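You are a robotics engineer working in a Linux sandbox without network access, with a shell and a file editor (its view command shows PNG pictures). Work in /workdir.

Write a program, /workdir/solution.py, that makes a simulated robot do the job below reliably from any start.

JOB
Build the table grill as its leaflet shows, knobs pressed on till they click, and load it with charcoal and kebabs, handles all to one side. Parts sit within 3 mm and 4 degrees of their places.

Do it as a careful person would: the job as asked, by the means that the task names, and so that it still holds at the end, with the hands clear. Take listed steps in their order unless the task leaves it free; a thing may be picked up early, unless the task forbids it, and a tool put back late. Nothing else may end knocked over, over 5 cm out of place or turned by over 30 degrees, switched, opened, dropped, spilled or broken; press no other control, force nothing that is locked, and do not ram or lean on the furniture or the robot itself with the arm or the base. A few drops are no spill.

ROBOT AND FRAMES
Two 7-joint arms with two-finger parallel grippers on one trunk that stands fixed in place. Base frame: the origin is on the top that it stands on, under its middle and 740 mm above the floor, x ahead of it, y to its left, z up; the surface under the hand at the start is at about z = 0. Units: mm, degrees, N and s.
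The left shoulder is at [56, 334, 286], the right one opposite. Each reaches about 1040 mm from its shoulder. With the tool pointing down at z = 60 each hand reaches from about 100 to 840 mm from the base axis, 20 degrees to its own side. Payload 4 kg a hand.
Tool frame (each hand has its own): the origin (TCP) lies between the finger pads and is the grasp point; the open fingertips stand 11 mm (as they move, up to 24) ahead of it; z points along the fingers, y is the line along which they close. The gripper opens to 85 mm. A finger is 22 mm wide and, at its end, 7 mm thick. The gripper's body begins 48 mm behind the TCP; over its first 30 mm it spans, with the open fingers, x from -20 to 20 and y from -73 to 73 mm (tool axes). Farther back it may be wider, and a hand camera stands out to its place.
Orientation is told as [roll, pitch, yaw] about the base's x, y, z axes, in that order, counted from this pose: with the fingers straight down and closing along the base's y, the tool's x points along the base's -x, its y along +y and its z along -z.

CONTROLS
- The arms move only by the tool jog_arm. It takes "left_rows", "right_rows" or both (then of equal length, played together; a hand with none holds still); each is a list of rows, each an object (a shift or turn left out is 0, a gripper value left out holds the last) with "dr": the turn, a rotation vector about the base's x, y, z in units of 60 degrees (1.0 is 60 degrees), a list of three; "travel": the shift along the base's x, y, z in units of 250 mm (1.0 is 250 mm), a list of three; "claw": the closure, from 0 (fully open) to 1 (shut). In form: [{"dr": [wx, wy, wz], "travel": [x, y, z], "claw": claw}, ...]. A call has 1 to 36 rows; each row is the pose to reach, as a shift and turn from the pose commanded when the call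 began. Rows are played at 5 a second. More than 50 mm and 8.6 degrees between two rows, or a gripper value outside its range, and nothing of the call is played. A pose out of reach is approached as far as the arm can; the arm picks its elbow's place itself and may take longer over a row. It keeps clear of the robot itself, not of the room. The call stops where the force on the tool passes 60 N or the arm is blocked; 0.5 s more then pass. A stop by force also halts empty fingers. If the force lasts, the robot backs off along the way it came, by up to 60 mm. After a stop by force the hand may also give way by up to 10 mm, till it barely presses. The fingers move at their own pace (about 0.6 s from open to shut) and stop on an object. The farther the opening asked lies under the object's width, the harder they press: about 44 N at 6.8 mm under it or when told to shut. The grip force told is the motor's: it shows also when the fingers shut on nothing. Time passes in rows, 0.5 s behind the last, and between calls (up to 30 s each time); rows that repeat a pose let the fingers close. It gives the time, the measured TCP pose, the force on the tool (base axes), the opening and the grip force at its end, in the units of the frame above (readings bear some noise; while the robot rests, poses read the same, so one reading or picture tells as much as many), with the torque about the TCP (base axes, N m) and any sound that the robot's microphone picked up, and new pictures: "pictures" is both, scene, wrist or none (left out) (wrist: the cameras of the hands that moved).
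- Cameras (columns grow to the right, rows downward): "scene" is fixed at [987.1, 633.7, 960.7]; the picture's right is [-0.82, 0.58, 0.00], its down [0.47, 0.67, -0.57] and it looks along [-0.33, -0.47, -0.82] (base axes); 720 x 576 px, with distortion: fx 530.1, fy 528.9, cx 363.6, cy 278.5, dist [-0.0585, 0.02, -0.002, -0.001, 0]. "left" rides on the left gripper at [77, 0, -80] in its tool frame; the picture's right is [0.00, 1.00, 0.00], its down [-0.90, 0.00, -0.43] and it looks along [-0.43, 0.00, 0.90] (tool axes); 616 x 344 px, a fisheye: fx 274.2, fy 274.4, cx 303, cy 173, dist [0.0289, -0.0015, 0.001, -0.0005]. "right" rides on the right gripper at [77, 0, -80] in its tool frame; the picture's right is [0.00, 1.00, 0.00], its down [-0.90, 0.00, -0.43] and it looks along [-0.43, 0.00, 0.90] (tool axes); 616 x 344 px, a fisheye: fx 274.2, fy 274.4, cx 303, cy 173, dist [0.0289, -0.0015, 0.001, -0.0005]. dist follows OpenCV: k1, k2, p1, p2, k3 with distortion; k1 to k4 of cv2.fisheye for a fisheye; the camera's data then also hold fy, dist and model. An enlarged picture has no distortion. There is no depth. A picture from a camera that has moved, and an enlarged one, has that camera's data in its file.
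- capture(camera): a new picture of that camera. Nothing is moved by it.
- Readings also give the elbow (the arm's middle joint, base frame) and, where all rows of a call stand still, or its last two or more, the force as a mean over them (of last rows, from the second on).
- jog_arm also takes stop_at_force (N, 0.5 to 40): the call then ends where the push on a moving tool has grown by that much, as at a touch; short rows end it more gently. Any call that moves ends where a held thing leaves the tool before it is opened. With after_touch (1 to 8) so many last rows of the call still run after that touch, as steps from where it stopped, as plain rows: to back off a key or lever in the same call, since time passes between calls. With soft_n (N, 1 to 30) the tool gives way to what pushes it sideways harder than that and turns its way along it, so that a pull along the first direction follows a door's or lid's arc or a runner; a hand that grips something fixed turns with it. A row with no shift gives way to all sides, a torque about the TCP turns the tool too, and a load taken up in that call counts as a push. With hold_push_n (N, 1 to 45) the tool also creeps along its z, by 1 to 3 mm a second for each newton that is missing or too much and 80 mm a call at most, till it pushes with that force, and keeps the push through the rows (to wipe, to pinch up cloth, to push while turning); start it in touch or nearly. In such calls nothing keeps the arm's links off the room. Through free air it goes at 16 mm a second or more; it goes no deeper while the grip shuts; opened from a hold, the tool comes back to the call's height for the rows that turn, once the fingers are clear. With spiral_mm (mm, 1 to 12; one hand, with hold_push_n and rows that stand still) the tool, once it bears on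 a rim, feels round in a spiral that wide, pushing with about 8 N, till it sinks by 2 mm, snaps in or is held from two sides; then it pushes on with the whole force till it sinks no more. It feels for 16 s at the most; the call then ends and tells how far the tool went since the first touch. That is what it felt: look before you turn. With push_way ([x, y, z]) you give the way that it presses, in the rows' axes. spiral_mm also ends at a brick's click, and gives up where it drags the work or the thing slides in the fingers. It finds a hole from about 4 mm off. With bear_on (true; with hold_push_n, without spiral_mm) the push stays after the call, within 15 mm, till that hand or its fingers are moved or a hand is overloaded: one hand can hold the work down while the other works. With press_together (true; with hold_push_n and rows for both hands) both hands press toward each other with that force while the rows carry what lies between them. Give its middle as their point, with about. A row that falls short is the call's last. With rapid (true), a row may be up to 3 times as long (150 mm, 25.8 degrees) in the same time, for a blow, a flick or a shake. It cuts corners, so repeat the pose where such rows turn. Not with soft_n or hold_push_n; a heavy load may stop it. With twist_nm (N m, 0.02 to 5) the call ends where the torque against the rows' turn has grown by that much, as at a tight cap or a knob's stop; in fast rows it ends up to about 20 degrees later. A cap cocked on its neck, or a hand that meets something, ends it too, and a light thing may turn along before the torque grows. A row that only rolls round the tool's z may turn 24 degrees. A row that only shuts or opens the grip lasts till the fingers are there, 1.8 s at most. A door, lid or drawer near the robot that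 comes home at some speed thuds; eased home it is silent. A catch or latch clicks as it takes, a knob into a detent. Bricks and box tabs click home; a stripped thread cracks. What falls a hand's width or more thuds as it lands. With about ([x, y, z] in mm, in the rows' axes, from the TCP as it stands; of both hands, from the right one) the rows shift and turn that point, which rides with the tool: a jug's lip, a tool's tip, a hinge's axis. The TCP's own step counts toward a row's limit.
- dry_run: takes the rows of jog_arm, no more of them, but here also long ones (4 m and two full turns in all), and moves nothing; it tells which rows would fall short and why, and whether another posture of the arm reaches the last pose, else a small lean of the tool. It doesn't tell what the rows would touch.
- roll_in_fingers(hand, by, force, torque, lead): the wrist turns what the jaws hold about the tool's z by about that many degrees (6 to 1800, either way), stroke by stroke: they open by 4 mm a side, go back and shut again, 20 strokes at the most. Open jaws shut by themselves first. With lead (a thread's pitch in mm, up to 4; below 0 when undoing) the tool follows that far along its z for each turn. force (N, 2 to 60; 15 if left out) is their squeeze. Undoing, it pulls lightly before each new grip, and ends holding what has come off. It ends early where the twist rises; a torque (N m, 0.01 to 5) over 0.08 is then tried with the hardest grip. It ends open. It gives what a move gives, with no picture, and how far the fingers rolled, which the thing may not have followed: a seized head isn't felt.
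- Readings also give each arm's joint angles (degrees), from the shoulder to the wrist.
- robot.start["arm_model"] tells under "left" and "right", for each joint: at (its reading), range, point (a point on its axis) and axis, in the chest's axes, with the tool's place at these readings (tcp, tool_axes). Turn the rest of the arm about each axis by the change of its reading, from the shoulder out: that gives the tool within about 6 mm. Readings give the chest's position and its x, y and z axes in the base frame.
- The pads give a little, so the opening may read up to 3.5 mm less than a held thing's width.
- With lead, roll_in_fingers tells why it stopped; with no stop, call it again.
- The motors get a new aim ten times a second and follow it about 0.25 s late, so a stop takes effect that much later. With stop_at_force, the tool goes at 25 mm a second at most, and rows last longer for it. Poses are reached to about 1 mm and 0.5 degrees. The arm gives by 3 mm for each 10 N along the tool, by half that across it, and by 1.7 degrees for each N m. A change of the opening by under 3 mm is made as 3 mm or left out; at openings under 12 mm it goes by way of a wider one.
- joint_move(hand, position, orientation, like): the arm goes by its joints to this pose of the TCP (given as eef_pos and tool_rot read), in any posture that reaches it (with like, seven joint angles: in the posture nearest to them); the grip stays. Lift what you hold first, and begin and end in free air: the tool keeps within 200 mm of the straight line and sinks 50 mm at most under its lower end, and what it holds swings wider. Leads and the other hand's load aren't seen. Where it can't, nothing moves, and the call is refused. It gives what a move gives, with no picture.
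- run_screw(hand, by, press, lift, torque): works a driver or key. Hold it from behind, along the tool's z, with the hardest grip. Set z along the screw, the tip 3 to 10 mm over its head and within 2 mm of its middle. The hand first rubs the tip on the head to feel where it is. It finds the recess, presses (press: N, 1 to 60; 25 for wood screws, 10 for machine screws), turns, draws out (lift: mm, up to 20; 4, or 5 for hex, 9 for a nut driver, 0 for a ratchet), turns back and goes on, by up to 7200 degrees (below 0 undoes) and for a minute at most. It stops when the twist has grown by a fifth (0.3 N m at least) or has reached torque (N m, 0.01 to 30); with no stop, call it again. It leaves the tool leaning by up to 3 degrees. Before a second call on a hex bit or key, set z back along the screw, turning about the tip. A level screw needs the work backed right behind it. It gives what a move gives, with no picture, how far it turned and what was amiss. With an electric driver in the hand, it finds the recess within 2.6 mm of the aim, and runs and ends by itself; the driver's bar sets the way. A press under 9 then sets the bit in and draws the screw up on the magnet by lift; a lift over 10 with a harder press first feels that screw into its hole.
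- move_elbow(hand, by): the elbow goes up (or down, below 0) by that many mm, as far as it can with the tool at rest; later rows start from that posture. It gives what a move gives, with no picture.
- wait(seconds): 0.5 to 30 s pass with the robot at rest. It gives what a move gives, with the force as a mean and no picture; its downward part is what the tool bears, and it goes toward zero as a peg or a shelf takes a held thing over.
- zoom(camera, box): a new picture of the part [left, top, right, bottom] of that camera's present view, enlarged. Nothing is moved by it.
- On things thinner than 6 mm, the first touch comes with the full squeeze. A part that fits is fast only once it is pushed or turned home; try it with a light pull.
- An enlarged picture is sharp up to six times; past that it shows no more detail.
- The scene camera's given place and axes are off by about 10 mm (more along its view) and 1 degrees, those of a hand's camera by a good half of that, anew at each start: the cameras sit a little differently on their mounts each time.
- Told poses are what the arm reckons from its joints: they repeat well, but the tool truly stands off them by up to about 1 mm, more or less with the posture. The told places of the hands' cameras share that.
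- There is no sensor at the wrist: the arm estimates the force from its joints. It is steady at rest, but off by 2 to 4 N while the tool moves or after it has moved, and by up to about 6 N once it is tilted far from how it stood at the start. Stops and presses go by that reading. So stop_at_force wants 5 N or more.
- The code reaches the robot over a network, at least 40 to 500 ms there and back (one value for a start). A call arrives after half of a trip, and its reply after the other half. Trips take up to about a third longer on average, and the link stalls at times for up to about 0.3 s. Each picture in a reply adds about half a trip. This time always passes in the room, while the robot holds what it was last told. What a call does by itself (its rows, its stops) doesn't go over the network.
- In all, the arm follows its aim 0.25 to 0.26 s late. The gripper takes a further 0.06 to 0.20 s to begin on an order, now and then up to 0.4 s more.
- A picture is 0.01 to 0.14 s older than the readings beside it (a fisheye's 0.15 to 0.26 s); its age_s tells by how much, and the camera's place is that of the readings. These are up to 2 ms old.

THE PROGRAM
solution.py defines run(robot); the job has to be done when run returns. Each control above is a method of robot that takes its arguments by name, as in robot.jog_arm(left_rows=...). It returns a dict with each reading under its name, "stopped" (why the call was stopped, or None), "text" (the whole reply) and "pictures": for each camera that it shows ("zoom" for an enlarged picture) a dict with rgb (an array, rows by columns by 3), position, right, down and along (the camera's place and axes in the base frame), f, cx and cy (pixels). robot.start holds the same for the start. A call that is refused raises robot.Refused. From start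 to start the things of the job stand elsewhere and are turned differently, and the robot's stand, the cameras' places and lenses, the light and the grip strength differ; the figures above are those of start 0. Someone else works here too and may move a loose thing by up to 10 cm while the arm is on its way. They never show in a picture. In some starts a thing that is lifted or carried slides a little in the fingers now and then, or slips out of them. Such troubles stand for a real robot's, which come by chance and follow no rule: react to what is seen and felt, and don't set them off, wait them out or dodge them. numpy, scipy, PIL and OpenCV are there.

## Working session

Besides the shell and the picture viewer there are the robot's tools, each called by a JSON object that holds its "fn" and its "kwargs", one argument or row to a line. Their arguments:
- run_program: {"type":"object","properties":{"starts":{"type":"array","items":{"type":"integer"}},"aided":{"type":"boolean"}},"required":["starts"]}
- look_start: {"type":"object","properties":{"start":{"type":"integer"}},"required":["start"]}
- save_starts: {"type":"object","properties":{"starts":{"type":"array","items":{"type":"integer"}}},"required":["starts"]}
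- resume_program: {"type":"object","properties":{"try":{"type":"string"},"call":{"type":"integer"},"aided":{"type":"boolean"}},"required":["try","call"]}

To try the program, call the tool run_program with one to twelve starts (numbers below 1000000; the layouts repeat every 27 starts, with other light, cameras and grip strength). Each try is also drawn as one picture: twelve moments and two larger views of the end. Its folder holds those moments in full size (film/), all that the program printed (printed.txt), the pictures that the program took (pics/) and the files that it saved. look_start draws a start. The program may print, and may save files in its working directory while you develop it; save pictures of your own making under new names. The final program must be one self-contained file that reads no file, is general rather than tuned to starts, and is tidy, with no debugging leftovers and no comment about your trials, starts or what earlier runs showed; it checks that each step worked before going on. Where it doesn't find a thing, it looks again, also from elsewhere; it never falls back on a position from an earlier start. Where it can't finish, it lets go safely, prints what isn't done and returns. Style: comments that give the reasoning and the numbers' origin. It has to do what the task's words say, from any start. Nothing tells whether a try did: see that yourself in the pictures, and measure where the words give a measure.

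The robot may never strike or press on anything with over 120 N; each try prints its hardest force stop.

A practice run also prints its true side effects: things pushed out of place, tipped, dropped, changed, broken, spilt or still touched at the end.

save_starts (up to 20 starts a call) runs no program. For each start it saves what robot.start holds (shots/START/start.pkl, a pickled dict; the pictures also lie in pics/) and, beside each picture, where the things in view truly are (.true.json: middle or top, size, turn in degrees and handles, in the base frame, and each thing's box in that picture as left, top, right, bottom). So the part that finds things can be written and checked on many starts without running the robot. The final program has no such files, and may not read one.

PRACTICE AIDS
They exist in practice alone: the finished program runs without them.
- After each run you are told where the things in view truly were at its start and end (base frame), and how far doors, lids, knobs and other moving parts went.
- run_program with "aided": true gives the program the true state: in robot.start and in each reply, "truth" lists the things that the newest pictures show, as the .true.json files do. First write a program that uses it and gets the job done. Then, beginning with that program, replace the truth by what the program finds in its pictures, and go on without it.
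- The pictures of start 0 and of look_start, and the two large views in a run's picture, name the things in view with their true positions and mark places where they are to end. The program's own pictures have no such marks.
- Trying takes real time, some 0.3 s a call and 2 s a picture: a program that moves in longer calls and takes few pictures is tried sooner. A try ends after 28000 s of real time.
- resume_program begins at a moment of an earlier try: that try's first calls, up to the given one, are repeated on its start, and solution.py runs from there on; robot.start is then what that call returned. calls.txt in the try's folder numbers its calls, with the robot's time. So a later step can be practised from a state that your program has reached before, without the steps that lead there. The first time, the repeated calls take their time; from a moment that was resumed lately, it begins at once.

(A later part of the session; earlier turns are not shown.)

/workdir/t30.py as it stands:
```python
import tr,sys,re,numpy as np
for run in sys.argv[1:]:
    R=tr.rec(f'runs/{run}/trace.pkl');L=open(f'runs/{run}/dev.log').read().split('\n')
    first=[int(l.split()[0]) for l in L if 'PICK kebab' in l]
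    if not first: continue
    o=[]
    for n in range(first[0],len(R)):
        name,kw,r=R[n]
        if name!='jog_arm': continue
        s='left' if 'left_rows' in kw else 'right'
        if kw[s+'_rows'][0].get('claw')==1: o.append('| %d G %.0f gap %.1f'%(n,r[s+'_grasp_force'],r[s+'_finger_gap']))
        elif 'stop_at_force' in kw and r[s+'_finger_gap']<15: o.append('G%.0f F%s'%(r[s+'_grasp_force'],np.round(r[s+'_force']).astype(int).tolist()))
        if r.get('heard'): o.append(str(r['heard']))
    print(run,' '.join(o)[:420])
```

```bash
cd /workdir && cat src/h_survey.py src/i_plan.py
```

```text
# ----------------------------------------------------------------------------
# Looking the table over.
# ----------------------------------------------------------------------------
# The big and tall parts come first, as they hide the others.
COUNTS = {"long wall": 2, "short wall": 2, "grate": 1, "pan": 1, "kebab": 4, "briquette": 5, "knob": 4}
LIES_AT = {"long wall": 10.0, "short wall": 10.0, "kebab": 4.0}  # on the rack's board and the tray
# Each hand looks down on its half of the table from four spots, turning its camera as it goes.
VIEW_SPOTS = {"left": [(470, 400), (720, 400), (720, 150), (470, 150)],
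              "right": [(470, -260), (720, -260), (720, -50), (470, -50)]}


def fit_shape(shape, T, pictures, screens, shift, angle):
    """The pose near T in which a shape fits the pictures, and that fit."""
    unknowns = Unknowns()
    move = unknowns.add(shift, angle)
    fit = Fit([seen_by(p, shape, lambda x: T @ move(x), screens) for p in pictures], unknowns.sigma)
    return T @ move(fit.x), fit


def best_pictures(pictures, part, screens, count=4):
    """The pictures that show most of a part, and largest."""
    points = apply(part.pose, part.shape.points[::max(1, len(part.shape.points) // 40)])

    def worth(picture):
        distance = np.linalg.norm(picture.pose[:3, 3] - part.pose[:3, 3])
        return in_view(picture, points, screens).mean() ** 2 * picture.focal[0] / distance

    return sorted(pictures, key=worth)[-count:]


class Survey:
    def __init__(self, bench):
        self.bench, self.rounds, self.done = bench, 0, False

    def look_round(self):
        """Pictures of the whole table; each round takes them from other sides."""
        bench, pictures = self.bench, []
        for hand, sense in zip(bench.hands, (1, -1)):
            for k, spot in enumerate(VIEW_SPOTS[hand.side]):
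                roll = 180 + sense * (-110, -40, 40, 110)[(k + self.rounds) % 4]
                aside = 30 * np.array([np.sin(2.4 * self.rounds), np.sin(1.3 * self.rounds)])
                bench.view(hand, np.array([*spot + aside, 20.0]), roll, 260)
                pictures.append(bench.picture(hand))
        self.rounds += 1
        return pictures

    def scene_picture(self):
        self.bench.park(*self.bench.hands)
        return self.bench.picture(None, box(*REACHED_AREA.T, (0, 260)))

    def find(self, kind, count, pictures, least=0.45):
        """Add up to count parts of a kind to the bench, besides those that it knows."""
        bench, look, screens = self.bench, LOOKS[kind], self.bench.screens()
        view = TopView(pictures, screens, REACHED_AREA, look.height, look.tone)
        rated = []
        for x, y, yaw, score in view.best_places(look, 3 * count + 5):
            for way in (0, 180) if kind == "kebab" else (0,):
                part = Part(kind, pose(x, y, LIES_AT.get(kind, 0), yaw + way))
                if score > 0.25 and not any(map(part.overlaps, bench.parts)):
                    spin = 0 if kind == "knob" else np.degrees(3 / look.half[0])
                    part.pose, fit = fit_shape(part.shape, part.pose, best_pictures(pictures, part, screens),
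                                               screens, (3, 3, 0), (0, 0, spin))
                    part.rating = score, fit.support
                    rated.append((np.sqrt(score) * fit.support, part))
        self.rated = rated
        for rating, part in sorted(rated, key=lambda r: -r[0]):
            if count and rating > least and not any(map(part.overlaps, bench.parts)):
                bench.parts.append(part)
                count -= 1

    def find_leaflet(self, overviews, pictures):
        """The leaflet faces away from the robot, somewhere on the table's near half. The scene
        camera proposes its place; its printed lines can mislead one camera, but not all."""
        shape, screens, rated = SHAPES["leaflet"], self.bench.screens(), []
        for x, y in itertools.product((310, 390), range(-200, 401, 60)):
            T, _ = fit_shape(shape, pose(x, y), overviews, screens, (35, 30, 0), (0, 0, 8))
            if all(apart(T, r[2])[0] > 10 for r in rated):
                T, fit = fit_shape(shape, T, overviews + pictures, screens, (8, 8, 0), (0, 0, 1.5))
                rated.append((fit.support * fit.count, fit.support, T))
        _, support, T = max(rated, key=lambda r: r[0])
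        self.rated = rated
        if support > 0.4:
            self.bench.parts.append(Part("leaflet", T))

    def calibrate(self):
        """Calibrate all cameras on the frame. Returns the wide pictures taken on the way."""
        bench, frame, wide = self.bench, self.bench.frame, []
        for hand in bench.hands[::-1]:
            close = []
            for roll in (55, 140, 220, 305)[::1 if hand.roll < 180 else -1]:
                bench.view(hand, apply(frame.pose, (0, 0, 40)), roll, 240)
                close.append(bench.picture(hand, frame.corners()))
                wide.append(bench.picture(hand))
            of_pads = bench.picture(hand, apply(hand.pose, OPEN_PADS.corners))
            frame.pose, fit = calibrate_hand(hand.camera, of_pads, close, frame.pose)
            if min(s.hits.mean() for s in fit.sights) < 0.65:
                raise Trouble(f"the {hand.side} camera doesn't see the frame alike from all sides")
        bench.park(*bench.hands)
        fit = calibrate_scene(bench.scene, [bench.picture(), bench.picture(None, frame.corners())], frame.pose)
        if fit.support < 0.5:
            raise Trouble("the scene camera doesn't see the frame where the hands do")
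        return wide

    def first_look(self):
        bench = self.bench
        bench.parts = []
        for hand in bench.hands:
            hand.unwind_shoulder()
        pictures = self.look_round()
        for hand in bench.hands:
            align_with_pads(hand.camera, [p for p in pictures if p.camera is hand.camera])
        self.find("frame", 1, pictures, least=0.3)  # the cameras' angles aren't calibrated yet
        if not bench.parts:
            raise Trouble("the frame isn't to be seen")
        pictures += self.calibrate() + [self.scene_picture()]
        self.find_leaflet([bench.scene.lens, bench.picture()], pictures)
        if not bench.all("leaflet"):
            raise Trouble("the leaflet isn't to be seen")
        self.find_loose(pictures)
        self.done = True

    def find_loose(self, pictures):
        """Forget where the loose parts were, and find them anew."""
        bench = self.bench
        bench.parts = [p for p in bench.parts if p.kind not in COUNTS or p.seat is not None]
        for kind, count in COUNTS.items():
            if count > len(bench.all(kind)):
                self.find(kind, count - len(bench.all(kind)), pictures)
        self.find_holders()

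    def find_holders(self):
        """A full rack or tray lies centred under its four parts."""
        for holder, kinds in (("rack", ("long wall", "short wall")), ("tray", ("kebab",))):
            parts = [p for p in self.bench.parts if p.kind in kinds and p.seat is None]
            if len(parts) == 4:
                x, y, _ = np.mean([p.corners() for p in parts], (0, 1))
                self.bench.holders[holder] = Part(holder, pose(x, y, 0, yaw_of(parts[0].pose)))

    def look_again(self):
        self.find_loose(self.look_round() + [self.scene_picture()])


# ----------------------------------------------------------------------------
# Planning: which hand takes which part, by which grip, to which seat.
# ----------------------------------------------------------------------------
# The leaflet's steps in their order, with each part's seat in the frame's axes.
# The grate stands in the pan, the briquettes lie across the grate, and a
# skewer lies in a notch of each long wall.
SEATS = {
    "pan": [pose(z=PLATE_TOP)],
    "grate": [pose(z=32)],
    "long wall": [pose(0, s * PIN_Y, PLATE_TOP) for s in (-1, 1)],
    "short wall": [pose(s * PIN_X, 0, PLATE_TOP, 90) for s in (-1, 1)],
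    "knob": [pose(a * PIN_X, b * PIN_Y, POST_TOP) for a in (-1, 1) for b in (-1, 1)],
    "briquette": [pose(u, 0, 42.5, 90) for u in (-84, -42, 0, 42, 84)],
    "kebab": [pose(u, 0, PLATE_TOP + WALL_HEIGHT - NOTCH_DEPTH - 10, 90) for u in NOTCHES],
}
HOVER = 60.0  # above a grip: the fingers are clear of the part, and the camera sees it


def turns(kind):
    """The turns about the vertical after which a part is the same."""
    return [pose(yaw=a) for a in range(0, 360, {"knob": 30, "kebab": 360}.get(kind, 180))]


def clear_of_grill(kind, seat):
    """How far above its seat a part is clear of the pins, or of the knobs on them."""
    return PIN_TOP + (20 if kind in ("briquette", "kebab") else 12) - seat[2, 3]


class Grip:
    """The tool's pose in a part's frame. The pads close on the spot (x, y), between the
    heights low and top, leaning about their closing line so that they still lie flat."""

    def __init__(self, spot, yaw, lean, low, top, width, opening, parting, shut=0.0, doubt=0.0):
        self.width, self.opening, self.parting, self.shut = width, opening, parting, shut
        self.cost = doubt + (lean / 30) ** 2
        axes, a = pose(yaw=yaw) @ DOWN @ turn(y=lean), np.radians(abs(lean))
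        # The pads' corners are rounded by 4.9 mm; the lower one comes to the height low.
        height = low + (tips_ahead(width) - 4.9) * np.cos(a) + (PAD_HALF - 4.9) * np.sin(a) + 4.9
        middle = (low + top) / 2
        self.tool = shifted(axes, np.array([*spot, middle]) - (height - middle) / np.cos(a) * axes[:3, 2])

    def suits(self, shape):
        """Whether the open gripper and its camera stay off the part itself."""
        points = apply(self.tool, np.r_[gripper(self.opening).points, CAMERA_HOUSING.points])
        return shape.distance(points, 10).min() > 1


def grips(spot, yaws, *sizes, **doubt):
    return [Grip(spot, yaw, lean, *sizes, **doubt) for yaw in yaws for lean in range(-36, 37, 6)]


def rim_grips(half_width, *sizes):
    """A tray is held by the middle of its long rim, or off the middle if that is crowded."""
    return [grip for x in (0, -60, 60) for grip in grips((x, half_width), (0, 180), *sizes, doubt=abs(x) / 20)]


# Low, top, the part's width, the opening to take it and the opening to let it go.
GRIPS = {
    "pan": rim_grips(47.2, 6, 20, 1.6, 22, 14),
    "grate": rim_grips(46.5, 12, 26, 3, 22, 15),
    "long wall": grips((0, 0), (0,), 68, 90, 3, 22, 15),
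    "short wall": grips((0, 0), (0,), 68, 90, 3, 22, 15),
    "knob": grips((0, 0), (0,), 3, 18, 25, 42, 37),
    "briquette": grips((0, 0), (90,), 13, 28, 54, 72, 59),  # the walls leave room for 59 only
    # A hard grip squashes a kebab, even by its handle, so the jaws shut to just under its width.
    "kebab": [grip for x in (100, 110) for grip in grips((x, 0), (0, 180), 3, 18, 14, 32, 22, 12.5, doubt=x / 10 - 10)],
}
# Across, a briquette is held by two edges only, which serves to bring it nearer.
SPARE_GRIPS = {"briquette": [grip for x in (0, -13, 13)
                             for grip in grips((x, 0), (0,), 4, 24, 33, 50, 45, doubt=1 + abs(x) / 10)]}


class Option:
    """One end of a move: a part or a seat, the symmetric turn it is taken in, and its cost."""

    def __init__(self, cost, item, turned):
        self.cost, self.item, self.turned = cost, item, turned


class Move:
    def __init__(self, hand, grip, pick, place):
        self.hand, self.grip, self.pick, self.place = hand, grip, pick, place
        idle = apart(hand.pose, PARKED[hand.side])[0] < 20
        self.cost = grip.cost + pick.cost + place.cost + 0.4 * idle


def cheapest(options):
    return min((o for o in options if o and o.cost < np.inf), key=lambda o: o.cost, default=None)


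class Planner:
    """Options are tabled by way of holding, that is by (hand, grip)."""

    def __init__(self, bench, kind):
        self.bench, self.kind = bench, kind
        self.ways = list(itertools.product(bench.hands, GRIPS[kind]))

    @staticmethod
    def cost(room, T, gap, rise):
        """How hard a tool pose is, with a straight rise from it; infinite if it can't be had."""
        strain, clearance = max(room.hand.strain(T), room.hand.strain(raised(T, rise))), np.inf
        for z in (0, 15, 35, 60, 130):
            if strain > 1 or (clearance := min(clearance, room.clearance(raised(T, z), gap))) < 0.5:
                return np.inf
        # The hand's camera should see what is between the fingertips.
        blind = room.solids.hide(apply(T, [(0, 0, 10)]), (T @ MOUNT)[:3, 3])[0]
        return 2 * strain ** 2 + 4 / (clearance + 1) + 1.5 * blind

    def picks(self, ways, parts, *gone):
        rooms = {(hand, part): self.bench.room(hand, part, *gone) for hand in self.bench.hands for part in parts}
        return {(hand, grip): cheapest(
            Option(self.cost(rooms[hand, part], part.pose @ turned @ grip.tool, self.bench.opening(grip, part), HOVER),
                   part, turned)
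            for part in parts for turned in turns(self.kind)) for hand, grip in ways if grip.suits(SHAPES[self.kind])}

    def places(self, ways, base, seat, rise, *gone):
        rooms = {hand: self.bench.room(hand, *gone) for hand in self.bench.hands}
        return {(hand, grip): cheapest(
            Option(self.cost(rooms[hand], base @ seat @ turned @ grip.tool, grip.parting, rise), seat, turned)
            for turned in turns(self.kind)) for hand, grip in ways}

    def on_frame(self, ways, seat, parts):
        return self.places(ways, self.bench.frame.pose, seat, clear_of_grill(self.kind, seat), *parts)

    @staticmethod
    def join(picks, places):
        return cheapest(Move(*way, picks[way], place) for way, place in places.items() if place and picks.get(way))

    def direct(self, parts, seats):
        """For each seat the cheapest move of one of the parts there, or None."""
        picks = self.picks(self.ways, parts)
        return [self.join(picks, self.on_frame([w for w in picks if picks[w]], seat, parts)) for seat in seats]

    def by_way_of_table(self, parts, seat):
        """A move to a spot that another part has left, from which a part can go on to a seat."""
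        picks = self.picks(self.ways + list(itertools.product(self.bench.hands, SPARE_GRIPS.get(self.kind, []))), parts)
        onward, moves = self.on_frame(self.ways, seat, parts), []
        for spot, yaw in itertools.product(self.bench.vacated, range(0, 180, 30)):
            there = Part(self.kind, pose(*spot, 0, yaw))
            if self.bench.room(self.bench.hands[0]).solids.distance(apply(there.pose, there.shape.points)).min() > 8:
                first = self.join(picks, self.places([w for w in picks if picks[w]], np.eye(4), there.pose, HOVER))
                second = first and self.join(self.picks([w for w in onward if onward[w]], [there]), onward)
                if second:
                    first.cost += second.cost
                    moves.append(first)
        return cheapest(moves)
```

```bash
cd /workdir && cat src/j_job.py; cat dev/log.py; cat st.py lg.sh resume.sh
```

```text
# ----------------------------------------------------------------------------
# The job.
# ----------------------------------------------------------------------------
def sits_in(part, place):
    """The job allows 3 mm and 4 degrees; the rest is left for the measuring. A part's
    height is measured less well, and only tells whether it rests on something else."""
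    shift = (part.pose - place)[:3, 3]
    return np.hypot(*shift[:2]) < 2.3 and abs(shift[2]) < 3 and apart(part.pose, place)[1] < 3.2


class Job:
    def __init__(self, robot):
        self.bench = Bench(robot)
        self.survey = Survey(self.bench)
        self.seats = dict(SEATS)

    def free_seats(self, kind):
        return [s for s in self.seats[kind] if not any(p.seat is s for p in self.bench.parts)]

    # --- measuring ---
    def close_pictures(self, hand, part, place):
        """The hand's picture of a part and the grill round its place, and the scene camera's."""
        frame = self.bench.frame
        margin = 45 if part.kind == "briquette" else 25  # so that the nearest walls show
        x, y, z = part.corners(place).T
        near = box((x.min() - margin, x.max() + margin), (y.min() - margin, y.max() + margin), (z.min(), POST_TOP))
        return [self.bench.picture(hand, np.r_[part.corners(), apply(frame.pose, near)]),
                self.bench.picture(None, np.r_[part.corners(), frame.corners()])]

    def measure(self, pictures, part, shift, angle, pivot):
        """Fit a part and the frame together, in a hand's picture and the scene camera's.

        The part may be off by shift and angle about the pose pivot. Returns its pose,
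        or None if it isn't there."""
        bench, frame = self.bench, self.bench.frame
        # Seen from above, the walls hide most of the frame, and their tops stand in for it.
        marks = [(frame, frame.shape)] + [(p, p.shape.above(60)) for p in bench.parts if p.seat is not None
                                          and "wall" in p.kind and part.kind in ("briquette", "kebab")]
        within = inverse(pivot) @ part.pose
        for spread in (1.0, 0.3):
            unknowns = Unknowns()
            frame_move = unknowns.add(np.array([2, 2, 0.6]) * spread, np.array([0.1, 0.1, 0.5]) * spread)
            part_move = unknowns.add(np.array(shift) * spread, np.array(angle) * spread)
            errors = [lambda x: np.eye(4), unknowns.add(1.5, 0)]
            sights = []
            for picture, error in zip(pictures, errors):
                sights.append(seen_by(picture, part.shape, lambda x: pivot @ part_move(x) @ within,
                                      bench.screens(part), error))
                sights += [seen_by(picture, shape, lambda x, T=inverse(frame.pose) @ mark.pose:
                                   frame.pose @ frame_move(x) @ T, bench.screens(mark), error) for mark, shape in marks]
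            fit = Fit(sights, unknowns.sigma, 3000)
            of_part = sights[::len(marks) + 1]
            if fit.support_of([s for s in sights if s not in of_part]) < 0.5:
                raise Trouble("the frame isn't where it was")
            if fit.support_of(of_part) < 0.5:
                return None
            bench.move_frame(frame.pose @ frame_move(fit.x))
            pivot = pivot @ part_move(fit.x)
            part.pose = pivot @ within
        return part.pose

    # --- picking ---
    def locate(self, hand, part):
        """Fit a part that lies before the hand. Returns how far its corners were off."""
        before, picture = part.corners(), self.bench.picture(hand, part.corners())
        spin = 0 if part.kind == "knob" else np.degrees(4 / LOOKS[part.kind].half[0])
        T, fit = fit_shape(part.shape, part.pose, [picture], self.bench.screens(part), (4, 4, 0.7), (0, 0, spin))
        if fit.count < 8:
            return 0.0  # hidden from here; the grip will tell
        if fit.support < 0.6 or fit.support_across() < 0.35:
            raise Trouble(f"a {part.kind} isn't where it was")
        part.pose = raised(T, part.pose[2, 3] - T[2, 3])
        return np.linalg.norm(part.corners() - before, axis=1).max()

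    def pick(self, hand, grip, part):
        bench, opening = self.bench, self.bench.opening(grip, part)
        bench.go(hand, raised(part.pose @ grip.tool, HOVER), opening)
        # A part that is far off may have been caught on the move, and is looked at again.
        if not any(self.locate(hand, part) < 6 for _ in range(3)):
            raise Trouble(f"a {part.kind} doesn't lie still")
        at = part.pose @ grip.tool
        if not hand.play([raised(at, HOVER - 10), at, at], stop_at_force=TOUCH):
            raise Trouble(f"the fingers met something over a {part.kind}")
        if self.locate(hand, part) > 5:
            raise Trouble(f"a {part.kind} has moved from between the fingers")
        hand.set_gap(grip.shut)
        if not hand.grips(grip.width):
            hand.set_gap(opening)
            raise Trouble(f"the fingers missed a {part.kind}")
        if part.kind not in LIES_AT and not bench.on_grill(part):
            bench.vacated.append(part.pose[:2, 3])
        part.home, part.grip = part.pose, grip
        hand.load, hand.hold = part, inverse(grip.tool)

    # --- placing ---
    def let_go(self, hand, grip, rise):
        hand.load = None
        hand.set_gap(grip.parting)
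        if not hand.travel([raised(hand.pose, rise)]):
            raise Trouble("the hand didn't come free")

    def set_aside(self, hand, grip, place):
        part, at = hand.load, place @ inverse(hand.hold)
        self.bench.go(hand, raised(at, HOVER))
        hand.feel_down(raised(at, 1))
        self.let_go(hand, grip, HOVER)
        part.pose = place

    def lower_onto_seat(self, hand, place, rise, aside):
        """Aim a held part at its place, or a little aside of it, and lower it. False if it stops short."""
        bench, part = self.bench, hand.load
        bench.go(hand, raised(bench.frame.pose @ place @ inverse(hand.hold), rise))
        # The pads fix a part across them; along them it can slide and swivel.
        pictures = self.close_pictures(hand, part, place)
        if all(self.measure(pictures, part, (3 * k, 0.4, 3 * k), (1.0, 4 * k, 0.7), hand.pose) is None for k in (1, 3)):
            raise Trouble(f"a {part.kind} is no longer in the fingers as it was")
        hand.hold = inverse(hand.pose) @ part.pose
        at = bench.frame.pose @ place @ inverse(hand.hold) @ pose(*aside)
        hand.travel([raised(at, rise - 5)])
        for _ in range(2):  # a part that is stopped by a mouth's edge often slips in with that stop
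            hand.feel_down(raised(at, -1))
            # On the plate, the lowest thing to catch on is a rail, 3 mm high. A knob rests that
            # high on its catch, and coal and skewers are caught by 8 mm or more.
            if hand.pose[2, 3] - at[2, 3] < (6 if part.kind in ("knob", "briquette", "kebab") else 2.8):
                return True
        return False

    def press_home(self, hand, knob):
        """Press a knob till it clicks, with the shut fingertips; in the grip it would slide."""
        hand.set_gap(0)
        tips = apply(hand.pose, np.vstack(pads(0)))
        lowest = tips[tips[:, 2] < tips[:, 2].min() + 1].mean(0)
        at = shifted(hand.pose, apply(knob.pose, (0, 0, knob.shape.corners[:, 2].max())) - lowest)
        hand.travel([raised(at, 8)])
        hand.play([raised(at, -6)], stop_at_force=TOUCH)
        for push in (35, 45):  # a push fit takes up to 45 N
            if "snap" not in hand.heard:
                hand.play([hand.aim] * 8, hold_push_n=push, push_way=[0, 0, -1])
        clicked = "snap" in hand.heard
        hand.travel([raised(hand.pose, HOVER)])
        return clicked

    def check(self, pictures, part, seat, place):
        """Measure a part that was let go, and note whether it sits in its place."""
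        part.seat, spin = None, 0 if part.kind == "knob" else 2
        if self.measure(pictures, part, (1.5, 1.5, 1), (1.5, 1, spin), part.pose) is None:
            raise Trouble(f"a {part.kind} isn't in its place")
        if sits_in(part, self.bench.frame.pose @ place):
            part.seat, part.place = seat, place

    def seat(self, hand, grip, seat, place):
        bench, part = self.bench, hand.load
        rise = clear_of_grill(part.kind, seat)
        # The aim is least sure along the tool's x, which the hand's camera sees foreshortened.
        if not any(self.lower_onto_seat(hand, place, rise, aside)
                   for aside in ((0, 0), (1.1, 0), (-1.1, 0), (0, 0), (0, 1), (0, -1))):
            raise Trouble(f"a {part.kind} doesn't go into its place")
        self.let_go(hand, grip, 30 if part.kind == "knob" else HOVER)
        part.pose = bench.frame.pose @ place
        if part.kind == "knob" and not self.press_home(hand, part):
            raise Trouble("a knob doesn't click")
        self.check(self.close_pictures(hand, part, place), part, seat, place)

    # --- the steps ---
    def choose_handle_side(self):
        """The handles may point to either side; take the one that the arms manage better."""
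        planner, kebabs = Planner(self.bench, "kebab"), self.bench.all("kebab")
        self.seats["kebab"] = min(([seat @ pose(yaw=yaw) for seat in SEATS["kebab"]] for yaw in (0, 180)),
                                  key=lambda seats: sum(m.cost if m else 20 for m in planner.direct(kebabs, seats)))

    def next_move(self, kind):
        loose = [p for p in self.bench.all(kind) if p.seat is None]
        if not loose:
            raise Trouble(f"a {kind} isn't to be seen")
        if kind == "kebab" and len(self.free_seats(kind)) == len(NOTCHES):
            self.choose_handle_side()
        planner, seats = Planner(self.bench, kind), self.free_seats(kind)
        # A part that lies astray on the grill would be in the others' way.
        for part in filter(self.bench.on_grill, loose):
            loose = [part]
            seats = [min(self.free_seats(kind), key=lambda s: apart(self.bench.frame.pose @ s, part.pose)[0])]
        # The hardest seat gets the first choice of parts.
        move = max(filter(None, planner.direct(loose, seats)), key=lambda m: m.cost, default=None)
        direct = move is not None
        move = move or planner.by_way_of_table(loose, seats[0])
        if move is None:
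            raise Trouble(f"no hand can bring a {kind} to its place")
        part = move.pick.item
        part.pose = part.pose @ move.pick.turned
        self.pick(move.hand, move.grip, part)
        if direct:
            self.seat(move.hand, move.grip, move.place.item, move.place.item @ move.place.turned)
        else:
            self.set_aside(move.hand, move.grip, move.place.item @ move.place.turned)

    def empty_hands(self):
        for hand in self.bench.hands:
            part = hand.load
            if part and hand.grips(part.grip.width):
                self.set_aside(hand, part.grip, part.home)
            hand.load = None

    def steps_left(self):
        return [kind for kind in SEATS if self.free_seats(kind)]

    def work(self):
        troubles, lost = 0, False
        while self.steps_left() and troubles < 6:
            try:
                if not self.survey.done:
                    self.survey.first_look()
                elif lost:
                    self.empty_hands()
                    self.survey.look_again()
                lost = False
                self.next_move(self.steps_left()[0])
            except (Trouble, self.bench.hands[0].robot.Refused) as trouble:
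                print("Trouble:", trouble)
                troubles, lost = troubles + 1, True
        self.bench.park(*self.bench.hands)
        print("Not done:", self.steps_left())


def run(robot):
    Job(robot).work()
# ---- development only: logs what the program does ----
import time as _t
_L=open('dev.log','w') if __name__!='dv' else None
def _log(*a):
    n=globals().get('REC');s='%3d'%n.n if n else ''
    print(s,*a,file=_L,flush=True)
_FITS=[]
def _wrap(cls,name,before=None,after=None):
    f=getattr(cls,name)
    def g(*a,**k):
        if before: before(*a,**k)
        try: r=f(*a,**k)
        except Trouble as e:
            if not hasattr(e,'told'): e.told=1;_log('TROUBLE in',name,e,_sup() if _FITS else '',_FITS and '%.2f'%_FITS[-1].support_across());_shot('trouble')
            raise
        if after: after(r,*a,**k)
        return r
    setattr(cls,name,g)
def _p(T): return '[%.1f %.1f %.1f | %.1f %.1f]'%(*T[:3,3],yaw_of(T),tilt_of(T))
def _f(v): return '['+' '.join('%.1f'%x for x in v)+']'
def _shot(tag):
    if not _FITS or not _FITS[-1].sights: return
    out={}
    for s in _FITS[-1].sights:
        im=out.setdefault(id(s.picture),(255*(np.clip(s.picture.smooth[:,:,::-1],0,255)/255.)**.7).astype(np.uint8).copy())
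        for p,h in zip(s.pixels,getattr(s,'hits',np.zeros(len(s.pixels)))): cv2.circle(im,tuple(np.round(p*16).astype(int)),16,(0,255,0) if h else (0,0,255),-1,cv2.LINE_AA,4)
    ims=list(out.values())[:3];H=max(i.shape[0] for i in ims)
    import os;os.makedirs('fits',exist_ok=True)
    cv2.imwrite('fits/%04d_%s.jpg'%(REC.n,tag),np.hstack([np.pad(i,((0,H-i.shape[0]),(0,0),(0,0))) for i in ims]))
_wrap(Fit,'__init__',after=lambda r,s,*a,**k:(_FITS.clear(),_FITS.append(s)))
def _sup(): return ' '.join('%.2f/%d'%(_FITS[-1].support_of([s]),s.outline.sum()) for s in _FITS[-1].sights)
def _play(r,h,poses,gap=None,**o):
    if o or not r or h.heard or gap in (0,12.5):
        _log('   play',h.side[0],o and list(o.values()),'stop=%s'%str(h.stopped)[:70] if not r else '',h.heard,'err',_f(h.pose[:3,3]-poses[-1][:3,3]),'F',_f(h.force),'M',_f(np.array(REC.last[h.side+'_ft_torque'])*10),'gap',h.gap,'G %.0f'%h.squeeze)
_wrap(Hand,'play',after=_play)
_wrap(Hand,'take_posture',after=lambda r,h,a:_log('   posture',_f(np.degrees(a)),'->',_f(np.degrees(h.angles))))
_wrap(Hand,'swing_elbow',lambda h,p:_S.update(e=h.elbow.copy(),f=h.elbow_fault(h.angles,p),T=h.pose),lambda r,h,p:_log('   swing',h.side,_f(_S['e']),'->',_f(h.elbow),'fault %.0f -> %.0f'%(_S['f'],h.elbow_fault(h.angles,p)),'tool',_f(difference(_S['T'],h.pose))))
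def _rd(r,h,reply):
    import re
    m=re.findall(r'.*leant.*',reply.get('text',''))
    if m: _log('   LEANT',m,_f(h.elbow))
_wrap(Hand,'read',after=_rd)
_wrap(Bench,'drive',after=lambda r,b,h,T,g:apart(h.pose,T)[0]>2 and _log('   drive missed',_f(h.pose[:3,3]-T[:3,3])))
_wrap(Survey,'find',after=lambda r,s,k,c,p,*a,**kw:_log('find',k,' '.join(('+' if q in s.bench.parts else '')+'%.2f/%.2f'%q.rating+(_f([*q.pose[:3,3],yaw_of(q.pose)]) if q in s.bench.parts else '') for _,q in sorted(s.rated,key=lambda r:-r[0])[:c+1])))
_wrap(Survey,'find_leaflet',after=lambda r,s,*a:_log('leaflet',[_p(p.pose) for p in s.bench.all('leaflet')]))
_wrap(Survey,'calibrate',after=lambda r,s:_log('calibrated',_p(s.bench.frame.pose),[_f(difference(np.eye(4),c.correction)) for c in [h.camera for h in s.bench.hands]+[s.bench.scene]]))
_S={}
def _b4pick(j,h,g,p): _S['T']=p.pose.copy();_log('PICK',p.kind,h.side,_p(p.pose),'lean %.0f'%tilt_of(g.tool),'w',g.width,'cpu %.0f'%_t.process_time())
_wrap(Job,'pick',_b4pick,lambda r,j,h,g,p:(_log('   picked; moved',_f(difference(_S['T'],p.pose)),_sup()),_shot('pick')))
def _b4m(j,pics,p,*a): _S['T']=p.pose.copy();_S['F']=j.bench.frame.pose.copy();_S['piv']=a[2].copy()
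def _true_off(p,place):
    tr=REC.last.get('truth',[]);fr=[t for t in tr if 'frame' in t['name']]
    c=p.corners().mean(0);near=[t for t in tr if np.linalg.norm(t['centre']-c)<12 and p.kind.split()[0][:4] in t['name']]
    if not fr or not near: return ''
    f=pose(*fr[0]['centre'][:2],0,fr[0]['yaw']+180*(abs(wrap(fr[0]['yaw']-yaw_of(_S['J'].bench.frame.pose)))>90));d=apply(inverse(f),near[0]['centre'])-p.corners(place).mean(0)
    return 'TRUE '+_f(d)+' (meas '+_f(apply(inverse(_S['J'].bench.frame.pose),c)-p.corners(place).mean(0))+') tilt %s'%near[0].get('tilt')
def _am(r,j,pics,p,*a):
    F=j.bench.frame.pose;h=[h for h in j.bench.hands if h.load is p];_S['J']=j
    _log('   measure',('in hand '+_f(difference(_S['piv'],p.pose@inverse(_S['T'])@_S['piv']))+' F '+_f(h[0].force)) if h else 'SEATED '+_f(difference(F@_S['place'],p.pose))+' '+_true_off(p,_S['place']),'frame',_f(difference(_S['F'],F)[[0,1,2,5]]),_sup(),'LOST' if r is None else '');_shot('held' if h else 'seated')
_wrap(Job,'check',lambda j,pics,p,s,pl:_S.update(place=pl))
_wrap(Job,'measure',_b4m,_am)
def _al(r,j,h,p): _log('   locate %.1f'%r,_f(difference(_S['L'],p.pose)[[0,1,5]]),_sup(),'across %.2f'%_FITS[-1].support_across())
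_wrap(Job,'locate',lambda j,h,p:_S.update(L=p.pose.copy()),_al)
_TR=[]
def _truth(r):
    for t in r.get('truth',[]):
        v=np.r_[t['centre'],t['yaw'] or 0,t.get('tilt') or 0]
        if not any(n==t['name'] and np.abs(v-o).max()<2.5 for n,o in _TR):
            _TR.append((t['name'],v))
            if REC.n>45: _log('      ~',t['name'],_f(v))
_wrap(Job,'next_move');_wrap(Survey,'first_look')
_wrap(Job,'set_aside',lambda j,h,g,p:_log('   aside',_p(p)))
_wrap(Job,'seat',lambda j,h,g,s,p:_log('   to',_p(p)))

_ch=calibrate_hand
def calibrate_hand(c,*a):
    c0=c.correction;r=_ch(c,*a);_log('hand',c.name,_f(c0[:3,3]),_f(difference(np.eye(4),c.correction)),' '.join('%.2f'%s.hits.mean() for s in r[1].sights),_p(r[0]));return r
import sys,re,numpy as np,collections
# statistics of the dev logs
for run in sys.argv[1:]:
    kind=None;o=[];tries=0
    for l in open(f'runs/{run}/dev.log'):
        m=re.search(r'PICK (\w+( wall)?)',l)
        if m: kind=m.group(1);tries=0
        m=re.search(r'in hand \[(.*?)\]',l)
        if m:
            v=np.array(m.group(1).split(),float);tries+=1
            if np.abs(v[:3]).max()>2.6 or np.abs(v[3:]).max()>2.5: o.append(f'{l.split()[0]} {kind} slid {v}')
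            if tries==2: o.append(f'{l.split()[0]} {kind} retry')
        m=re.search(r'SEATED \[(.*?)\]',l)
        if m:
            v=np.array(m.group(1).split(),float)
            if np.hypot(*v[:2])>1.8 or abs(v[2])>2.2 or np.linalg.norm(v[3:])>2.4: o.append(f'{l.split()[0]} {kind} seated {v}')
        m=re.search(r'locate ([\d.]+)',l)
        if m and float(m.group(1))>5: o.append(f'{l.split()[0]} {kind} locate {m.group(1)}')
        if 'TROUBLE' in l or 'LEANT' in l or 'drive missed' in l: o.append(l.strip()[:110])
    print(run,'; '.join(o))
#!/bin/bash
# lg.sh RUN FROM TO : compact log
awk -v a=$2 -v b=$3 '$1>=a && $1<=b' runs/$1/dev.log | grep -v "picked;\|play . {}\|find [lskbgp]" | sed 's/stop=stopped in row/STOP/; s/ (.* hand): the force on the tool changed by as mu.*  err/ err/; s/  */ /g' | cut -c1-${4:-190}
#!/bin/bash
# resume.sh RUN CALL : build a solution that replays the recorded calls, then goes on live
python build.py dev/log.py dev/trace.py && sed -i "s#^REPLAY=None#REPLAY=('/workdir/runs/$1/trace.pkl',$2)#" solution.py
```

```bash
cd /workdir && python st.py 018_start{7,8,12,13,14,15,16,17,18,19}; cat dev/trace.py; cat tr.py
```

```text
018_start7 93 long wall slid [ 2.6  0.   6.3  0.1 -0.6  0.1]; 147 TROUBLE in locate a knob isn't where it was 0.00/42 0.08; 227    drive missed [0.0 -0.4 -2.0]; 253 briquette slid [ 0.3  0.1  4.   0.2 -0.7 -0.1]; 359 TROUBLE in pick the fingers missed a kebab 0.98/86 1.00; 384 TROUBLE in pick the fingers missed a kebab 0.70/83 0.74; 413 TROUBLE in pick the fingers missed a kebab 0.78/86 0.81; 438 TROUBLE in pick the fingers missed a kebab 0.70/84 0.77; 463 TROUBLE in pick the fingers missed a kebab 0.73/84 0.81
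018_start8 91 long wall slid [ 3.   0.4  2.7 -1.4 -2.   0.4]; 97 long wall seated [ 1.8 -0.8  0.1  0.1 -0.2  0.1]; 104 TROUBLE in drive the right arm was stopped: stopped in row 13 (right hand): the held thing left the tool; ; 124 TROUBLE in next_move a long wall isn't to be seen 1.00/42 1.00/40 1.00/40 1.00/40 0.97; 143 TROUBLE in next_move a long wall isn't to be seen 0.95/42 1.00/40 1.00/40 1.00/40 0.99; 164 TROUBLE in next_move a long wall isn't to be seen 1.00/40 1.00/40 0.95/40 1.00/40 0.93; 183 TROUBLE in next_move a long wall isn't to be seen 1.00/40 1.00/40 1.00/40 1.00/40 0.97; 202 TROUBLE in next_move a long wall isn't to be seen 1.00/42 1.00/40 1.00/40 1.00/40 0.95
018_start12 56 pan locate 6.0; 129 short wall seated [-0.1 -4.3 -1.4 -0.5  0.  -0.6]; 129 TROUBLE in check a short wall isn't in its place 0.15/34 0.95/208 0.88/24 0.90/403 0.90; 163 short wall retry; 190 TROUBLE in seat a short wall doesn't go into its place 0.98/129 0.87/188 0.98/103 0.84/483 0.86; 228 short wall retry; 255 TROUBLE in seat a short wall doesn't go into its place 0.98/128 0.85/186 0.98/102 0.84/483 0.86; 283 TROUBLE in locate a short wall isn't where it was 0.38/137 0.49; 305 TROUBLE in locate a short wall isn't where it was 0.47/136 0.47; 327 short wall locate 9.7; 330 TROUBLE in locate a short wall isn't where it was 0.59/142 0.54
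018_start13 321    drive missed [1.2 -0.6 11.2]; 323 kebab slid [ 1.7 -0.1 -3.5  0.1 -0.3  0.1]; 327 TROUBLE in drive the left arm was stopped: stopped in row 6 (left hand): the held thing left the tool; the; 352    drive missed [2.6 -0.7 16.5]; 358 TROUBLE in drive the left arm was stopped: stopped in row 6 (left hand): the held thing left the tool; the; 361    drive missed [1.3 -0.7 2.4]; 379 TROUBLE in locate a kebab isn't where it was 0.59/94 0.46; 405 TROUBLE in locate a kebab isn't where it was 0.56/95 0.54; 429 kebab locate 8.1; 429 TROUBLE in pick a kebab has moved from between the fingers 0.70/73 0.75; 451 kebab locate 6.3; 456 TROUBLE in pick the fingers missed a kebab 0.67/67 0.57
018_start14 56 pan locate 6.9; 95 long wall slid [ 1.8  0.4  3.2 -0.1 -1.5  0.1]; 101 long wall slid [ 1.5 -0.7  5.   0.2 -0.6  0.1]; 101 long wall retry; 115 long wall slid [ 0.   0.4  6.3  0.1 -0.2  0.2]; 130 short wall slid [ 2.5 -0.1  1.8  0.  -4.6 -0.1]; 157 TROUBLE in drive the left arm was stopped: stopped in row 5 (left hand): the held thing left the tool; the; 182 TROUBLE in drive the left arm was stopped: stopped in row 4 (left hand): the held thing left the tool; the; 242 TROUBLE in locate a knob isn't where it was 0.42/40 0.63; 266 TROUBLE in locate a knob isn't where it was 0.35/40 0.61; 288 TROUBLE in locate a knob isn't where it was 0.33/40 0.59; 310 TROUBLE in locate a knob isn't where it was 0.30/40 0.56
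018_start15 52 pan locate 6.5; 72 TROUBLE in drive the left arm was stopped: stopped in row 5 (left hand): the held thing left the tool; the ; 99 grate slid [ 1.9 -0.6  3.3 -1.4  0.2 -0. ]; 128 long wall slid [ 1.4  0.3  6.7  0.2 -0.5 -0.1]; 318    drive missed [0.8 -0.4 11.9]; 320 kebab retry; 320 TROUBLE in seat a kebab is no longer in the fingers as it was 0.47/64 0.94/93 0.97/31 0.35/113 0.84/304 1.; 321    drive missed [-0.6 0.7 -11.5]; 345 TROUBLE in drive the right arm was stopped: stopped in row 14 (right hand): the held thing left the tool; ; 373    drive missed [5.8 -8.9 24.7]; 375 kebab retry; 375 TROUBLE in seat a kebab is no longer in the fingers as it was 0.26/96 0.65/78 0.64/28 0.35/112 0.84/304 1.; 376    drive missed [-5.9 9.2 -24.4]; 400    drive missed [4.4 -5.4 22.2]; 402 kebab retry; 402 TROUBLE in seat a kebab is no longer in the fingers as it was 0.25/88 0.79/63 0.64/28 0.36/113 0.85/303 1.; 403    drive missed [-4.5 5.8 -22.5]; 425 kebab locate 5.3; 425 TROUBLE in pick a kebab has moved from between the fingers 0.61/59 0.60
018_start16 328 TROUBLE in drive the left arm was stopped: stopped in row 1 (left hand): the held thing left the tool; the; 357 TROUBLE in drive the left arm was stopped: stopped in row 13 (left hand): the held thing left the tool; th; 378 kebab locate 10.8; 381 TROUBLE in locate a kebab isn't where it was 0.59/81 0.58; 404 kebab locate 7.3; 409 TROUBLE in pick the fingers missed a kebab 0.67/81 0.62; 430 kebab locate 9.0; 435 TROUBLE in pick the fingers missed a kebab 0.65/82 0.62; 460 TROUBLE in drive the left arm was stopped: stopped in row 9 (left hand): the held thing left the tool; the
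018_start17 58 TROUBLE in drive the right arm was stopped: stopped in row 4 (right hand): the held thing left the tool; th; 137 long wall slid [ 0.8  0.1  5.1  0.3 -0.2  0.1]; 149 TROUBLE in drive the right arm was stopped: stopped in row 4 (right hand): the held thing left the tool; t; 382 TROUBLE in pick the fingers missed a kebab 1.00/87 1.00; 409 TROUBLE in pick the fingers missed a kebab 0.73/86 0.86; 434 TROUBLE in pick the fingers missed a kebab 0.72/86 0.86; 459 TROUBLE in pick the fingers missed a kebab 0.72/87 0.86
018_start18 58 TROUBLE in drive the right arm was stopped: stopped in row 4 (right hand): the held thing left the tool; th; 84 TROUBLE in drive the right arm was stopped: stopped in row 6 (right hand): the held thing left the tool; th; 131 TROUBLE in measure the frame isn't where it was 0.95/81 0.82/170 0.97/136 0.32/574 0.45; 132    drive missed [0.5 -7.7 5.0]; 158 TROUBLE in next_move a grate isn't to be seen 0.28/32 0.25/40 0.25/40 0.23/40 0.35; 177 TROUBLE in next_move a grate isn't to be seen 1.00/40 0.82/40 1.00/40 1.00/40 0.93; 196 TROUBLE in next_move a grate isn't to be seen 0.78/40 1.00/40 0.68/40 1.00/40 0.88
018_start19 54 pan locate 8.4; 59 TROUBLE in drive the right arm was stopped: stopped in row 5 (right hand): the held thing left the tool; th; 79 TROUBLE in next_move no hand can bring a pan to its place 0.72/40 0.95/40 0.75/40 0.78/40 0.89; 98 TROUBLE in next_move no hand can bring a pan to its place 1.00/42 0.95/40 0.93/40 0.95/40 0.97; 119 TROUBLE in next_move no hand can bring a pan to its place 0.79/42 0.97/40 1.00/40 1.00/40 0.87; 138 TROUBLE in next_move no hand can bring a pan to its place 0.97/40 0.72/40 0.90/40 1.00/40 0.95; 157 TROUBLE in next_move no hand can bring a pan to its place 0.75/40 0.93/40 0.65/40 0.82/40 0.82
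# ---- development only: records every call; can replay an earlier record first ----
import pickle as _pk, time as _tm, os as _os
np.set_printoptions(precision=2,suppress=True,linewidth=170)
def _pack(r):
    r=dict(r)
    if 'pictures' in r: r['pictures']={k:{**p,'rgb':cv2.imencode('.png',np.ascontiguousarray(p['rgb']),[cv2.IMWRITE_PNG_COMPRESSION,1])[1]} for k,p in r['pictures'].items()}
    return r
def _unpack(r):
    r=dict(r)
    if 'pictures' in r: r['pictures']={k:{**p,'rgb':cv2.imdecode(p['rgb'],1)} for k,p in r['pictures'].items()}
    return r
def _records(f):
    out=[]
    with open(f,'rb') as h:
        while True:
            try: out.append(_pk.load(h))
            except Exception: return out
class EndOfRecord(BaseException): pass
class Recorder:
    def __init__(s,robot,old=None,upto=0,write=True):
        s.robot=robot;s.n=0;s.old=_records(old)[:upto+1] if old else []
        s.Refused=robot.Refused if robot else type('Refused',(Exception,),{})
        s.f=open('trace.pkl','wb') if write else None
        s.start=_unpack(s.old[0][2]) if s.old else robot.start
        s.last=s.start;s._put('start',{},s.start)
    def _put(s,name,kw,r):
        if s.f: _pk.dump((name,kw,_pack(r)),s.f);s.f.flush()
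    def __getattr__(s,name):
        def call(**kw):
            s.n+=1
            if s.n<len(s.old):
                if s.old[s.n][0]!=name: raise EndOfRecord(f'call {s.n}: {name} but recorded {s.old[s.n][0]}')
                kw,r=s.old[s.n][1],_unpack(s.old[s.n][2])
            elif s.robot is None: raise EndOfRecord(f'call {s.n}: {name} {str(kw)[:200]}')
            else: r=getattr(s.robot,name)(**kw)
            s._put(name,kw,r);s.last=r
            if '_truth' in globals(): _truth(r)
            return r
        return call
REPLAY=None
_run=run
def run(robot):
    global REC
    REC=Recorder(robot,*(REPLAY or ()))
    t=_tm.time()
    try: _run(REC)
    finally: print('real %.0f s, cpu %.0f s, %d calls'%(_tm.time()-t,_tm.process_time(),REC.n))
import sys,pickle,re
def rec(f):
    out=[]
    with open(f,'rb') as h:
        while True:
            try: out.append(pickle.load(h))
            except Exception: return out
if __name__=='__main__':
    R=rec(f'runs/{sys.argv[1]}/trace.pkl')
    for n in map(int,sys.argv[2:]):
        name,kw,r=R[n];side='left' if 'left_rows' in kw else 'right'
        print(n,name,{k:(len(v) if 'rows' in k else v) for k,v in kw.items()})
        print('  ',' / '.join(l for l in r['text'].split('\n') if not re.match(r'chest|truth|(left|right)_(joint|elbow)|'+('right' if side=='left' else 'left')+'_',l))[:900])
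```

```bash
cd /workdir && grep -h -A3 "PICK kebab" runs/018_start{7,13,15,16,17}/dev.log | grep -v PICK | cut -c1-160 | head -0; for s in 7 13 15 16 17; do echo == $s; awk '/PICK kebab/{k=1} k&&/play/&&/\{\}/{print}' runs/018_start$s/dev.log | sed 's/err.*gap/gap/' | cut -c1-120 | tr '\n' ';'; echo; done; python t30.py 017_start{4,5,6,7,9,10,11}
```

```text
== 7
358    play l {} stop=stopped in row 2 (left hand): the held thing left the tool; the comman  gap 12.3 G 1;383    play l {}   gap 12.9 G 0;412    play l {}   gap 12.9 G 0;437    play l {}   gap 12.9 G 1;462    play l {}   gap 12.9 G 2;
== 13
320    play l {}   gap 13.7 G 3;327    play l {} stop=stopped in row 6 (left hand): the held thing left the tool; the comman  gap 12.1 G 0;351    play l {}   gap 13.7 G 4;358    play l {} stop=stopped in row 6 (left hand): the held thing left the tool; the comman  gap 12.1 G 0;455    play l {}   gap 17.9 G 20;
== 15
317    play l {}   gap 13.6 G 4;344    play r {}   gap 13.6 G 3;345    play r {} stop=stopped in row 14 (right hand): the held thing left the tool; the comm  gap 11.5 G 0;372    play l {}   gap 13.6 G 3;399    play l {}   gap 13.6 G 4;
== 16
327    play l {}   gap 13.3 G 34;328    play l {} stop=stopped in row 1 (left hand): the held thing left the tool; the comman  gap 13.6 G 8;356    play l {}   gap 13.6 G 4;357    play l {} stop=stopped in row 13 (left hand): the held thing left the tool; the comma  gap 11.2 G 0;408    play l {}   gap 18.9 G 20;434    play l {}   gap 18.9 G 20;459    play l {}   gap 13.6 G 5;460    play l {} stop=stopped in row 9 (left hand): the held thing left the tool; the comman  gap 12.1 G 0;
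== 17
381    play l {} stop=stopped in row 2 (left hand): the held thing left the tool; the comman  gap 12.8 G 0;408    play l {}   gap 12.8 G 1;433    play l {}   gap 12.8 G 1;458    play l {}   gap 12.8 G 1;
017_start4 | 324 G 38 gap 13.2 G38 F[1, 0, 4] | 338 G 38 gap 13.2 G38 F[-1, 0, 2] | 352 G 38 gap 13.2 G37 F[0, 0, 3] | 366 G 38 gap 12.5 G38 F[0, 0, 3]
017_start5 | 310 G 30 gap 13.2 G30 F[-1, 2, 5] | 324 G 30 gap 12.7 G30 F[-1, 0, 3] | 338 G 30 gap 13.2 G30 F[-3, 1, 4] | 352 G 30 gap 13.2 G30 F[-2, 1, 3]
017_start6 | 378 G 36 gap 12.5 G36 F[0, -2, 3] | 392 G 36 gap 12.5 G36 F[-2, -1, 2] | 406 G 36 gap 12.5 G36 F[-1, -2, 3] | 420 G 36 gap 12.8 G36 F[-1, -1, 2]
017_start7 | 338 G 38 gap 10.5 G38 F[4, 1, 3] | 352 G 38 gap 10.8 G37 F[2, 2, 3] | 366 G 38 gap 10.5 G38 F[2, 0, 0] | 380 G 38 gap 11.7 G38 F[4, 1, 2]
017_start9 | 306 G 38 gap 13.3 G39 F[2, 1, 2] | 320 G 39 gap 12.2 G38 F[0, 1, 3] | 334 G 38 gap 12.9 G39 F[2, 2, 3] | 348 G 39 gap 12.9 G39 F[0, 0, 4]
017_start10 | 317 G 39 gap 12.7 G39 F[-1, 1, 2] | 331 G 38 gap 11.9 G39 F[-1, 0, 3] | 345 G 39 gap 12.7 G39 F[0, 0, 4] | 359 G 39 gap 13.2 G38 F[0, 0, 3]
017_start11 | 317 G 41 gap 11.2 G41 F[-1, 0, 3] | 331 G 41 gap 10.5 G41 F[-1, 0, 3] | 345 G 40 gap 11.6 G41 F[-1, -1, 3] | 359 G 41 gap 11.9 G41 F[-3, -1, 3]
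```

```bash
cd /workdir && ls runs/018_start7 runs/017_start7; python tr.py 018_start7 358 383; python tr.py 018_start16 327 328 329 356; grep -il "broken" -r runs/017_start7 runs/018_start13 --include=*.txt --include=*.json | head
```

```text
runs/017_start7:
calls.txt
dev.log
film
film.png
fits
pics
printed.txt
solution.py
trace.pkl

runs/018_start7:
calls.txt
dev.log
film
film.png
fits
pics
printed.txt
solution.py
trace.pkl
358 jog_arm {'left_rows': 2}
   t: 798.0 / left_eef_pos: [773.1, 375.6, 31.8] / left_tool_rot: [0.0, 11.9, 173.6] / left_force: [2.0, 0.1, -0.4] / left_mean force: [2.01, 0.24, -0.36] / left_ft_torque: [0.1, 0.23, -0.04] / left_finger_gap: 12.3 / left_grasp_force: 1.1 / left joints allow a turn about the tool's z of: [180.0, -210.0] / stopped in row 2 (left hand): the held thing left the tool; the commanded pose is now the measured one
383 jog_arm {'left_rows': 2}
   t: 859.1 / left_eef_pos: [773.2, 374.6, 31.6] / left_tool_rot: [0.1, 11.8, 172.8] / left_force: [4.1, 1.6, 0.6] / left_mean force: [4.15, 1.63, 0.53] / left_ft_torque: [-0.11, 0.64, 0.03] / left_finger_gap: 12.9 / left_grasp_force: 0.2 / left joints allow a turn about the tool's z of: [180.0, -220.0]
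327 jog_arm {'left_rows': 2}
   t: 763.0 / left_eef_pos: [790.0, 394.5, 31.9] / left_tool_rot: [-0.1, 12.0, -178.4] / left_force: [-0.6, -1.8, 0.7] / left_mean force: [-0.47, -1.57, 0.61] / left_ft_torque: [0.26, -0.06, 0.06] / left_finger_gap: 13.3 / left_grasp_force: 33.6 / left joints allow a turn about the tool's z of: [190.0, -200.0]
328 jog_arm {'left_rows': 15}
   t: 764.3 / left_eef_pos: [790.5, 395.1, 69.6] / left_tool_rot: [-0.1, 12.2, -178.4] / left_force: [-0.6, -0.9, 0.4] / left_ft_torque: [0.12, -0.12, 0.02] / left_finger_gap: 13.6 / left_grasp_force: 8.2 / left joints allow a turn about the tool's z of: [190.0, -200.0] / stopped in row 1 (left hand): the held thing left the tool; the commanded pose is now the measured one
329 jog_arm {'left_rows': 6}
   t: 766.2 / left_eef_pos: [789.0, 393.9, 92.0] / left_tool_rot: [-0.1, 12.3, -178.4] / left_force: [-0.1, -0.8, -0.1] / left_mean force: [-0.12, -0.79, -0.36] / left_ft_torque: [0.11, -0.14, -0.07] / left_finger_gap: 13.6 / left_grasp_force: 7.9 / left joints allow a turn about the tool's z of: [190.0, -200.0]
356 jog_arm {'left_rows': 2}
   t: 836.8 / left_eef_pos: [790.3, 394.2, 32.0] / left_tool_rot: [0.0, 11.8, -177.9] / left_force: [-0.3, 0.5, 0.3] / left_mean force: [-0.24, 0.48, 0.33] / left_ft_torque: [0.01, 0.04, -0.05] / left_finger_gap: 13.6 / left_grasp_force: 3.6 / left joints allow a turn about the tool's z of: [190.0, -200.0]
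```

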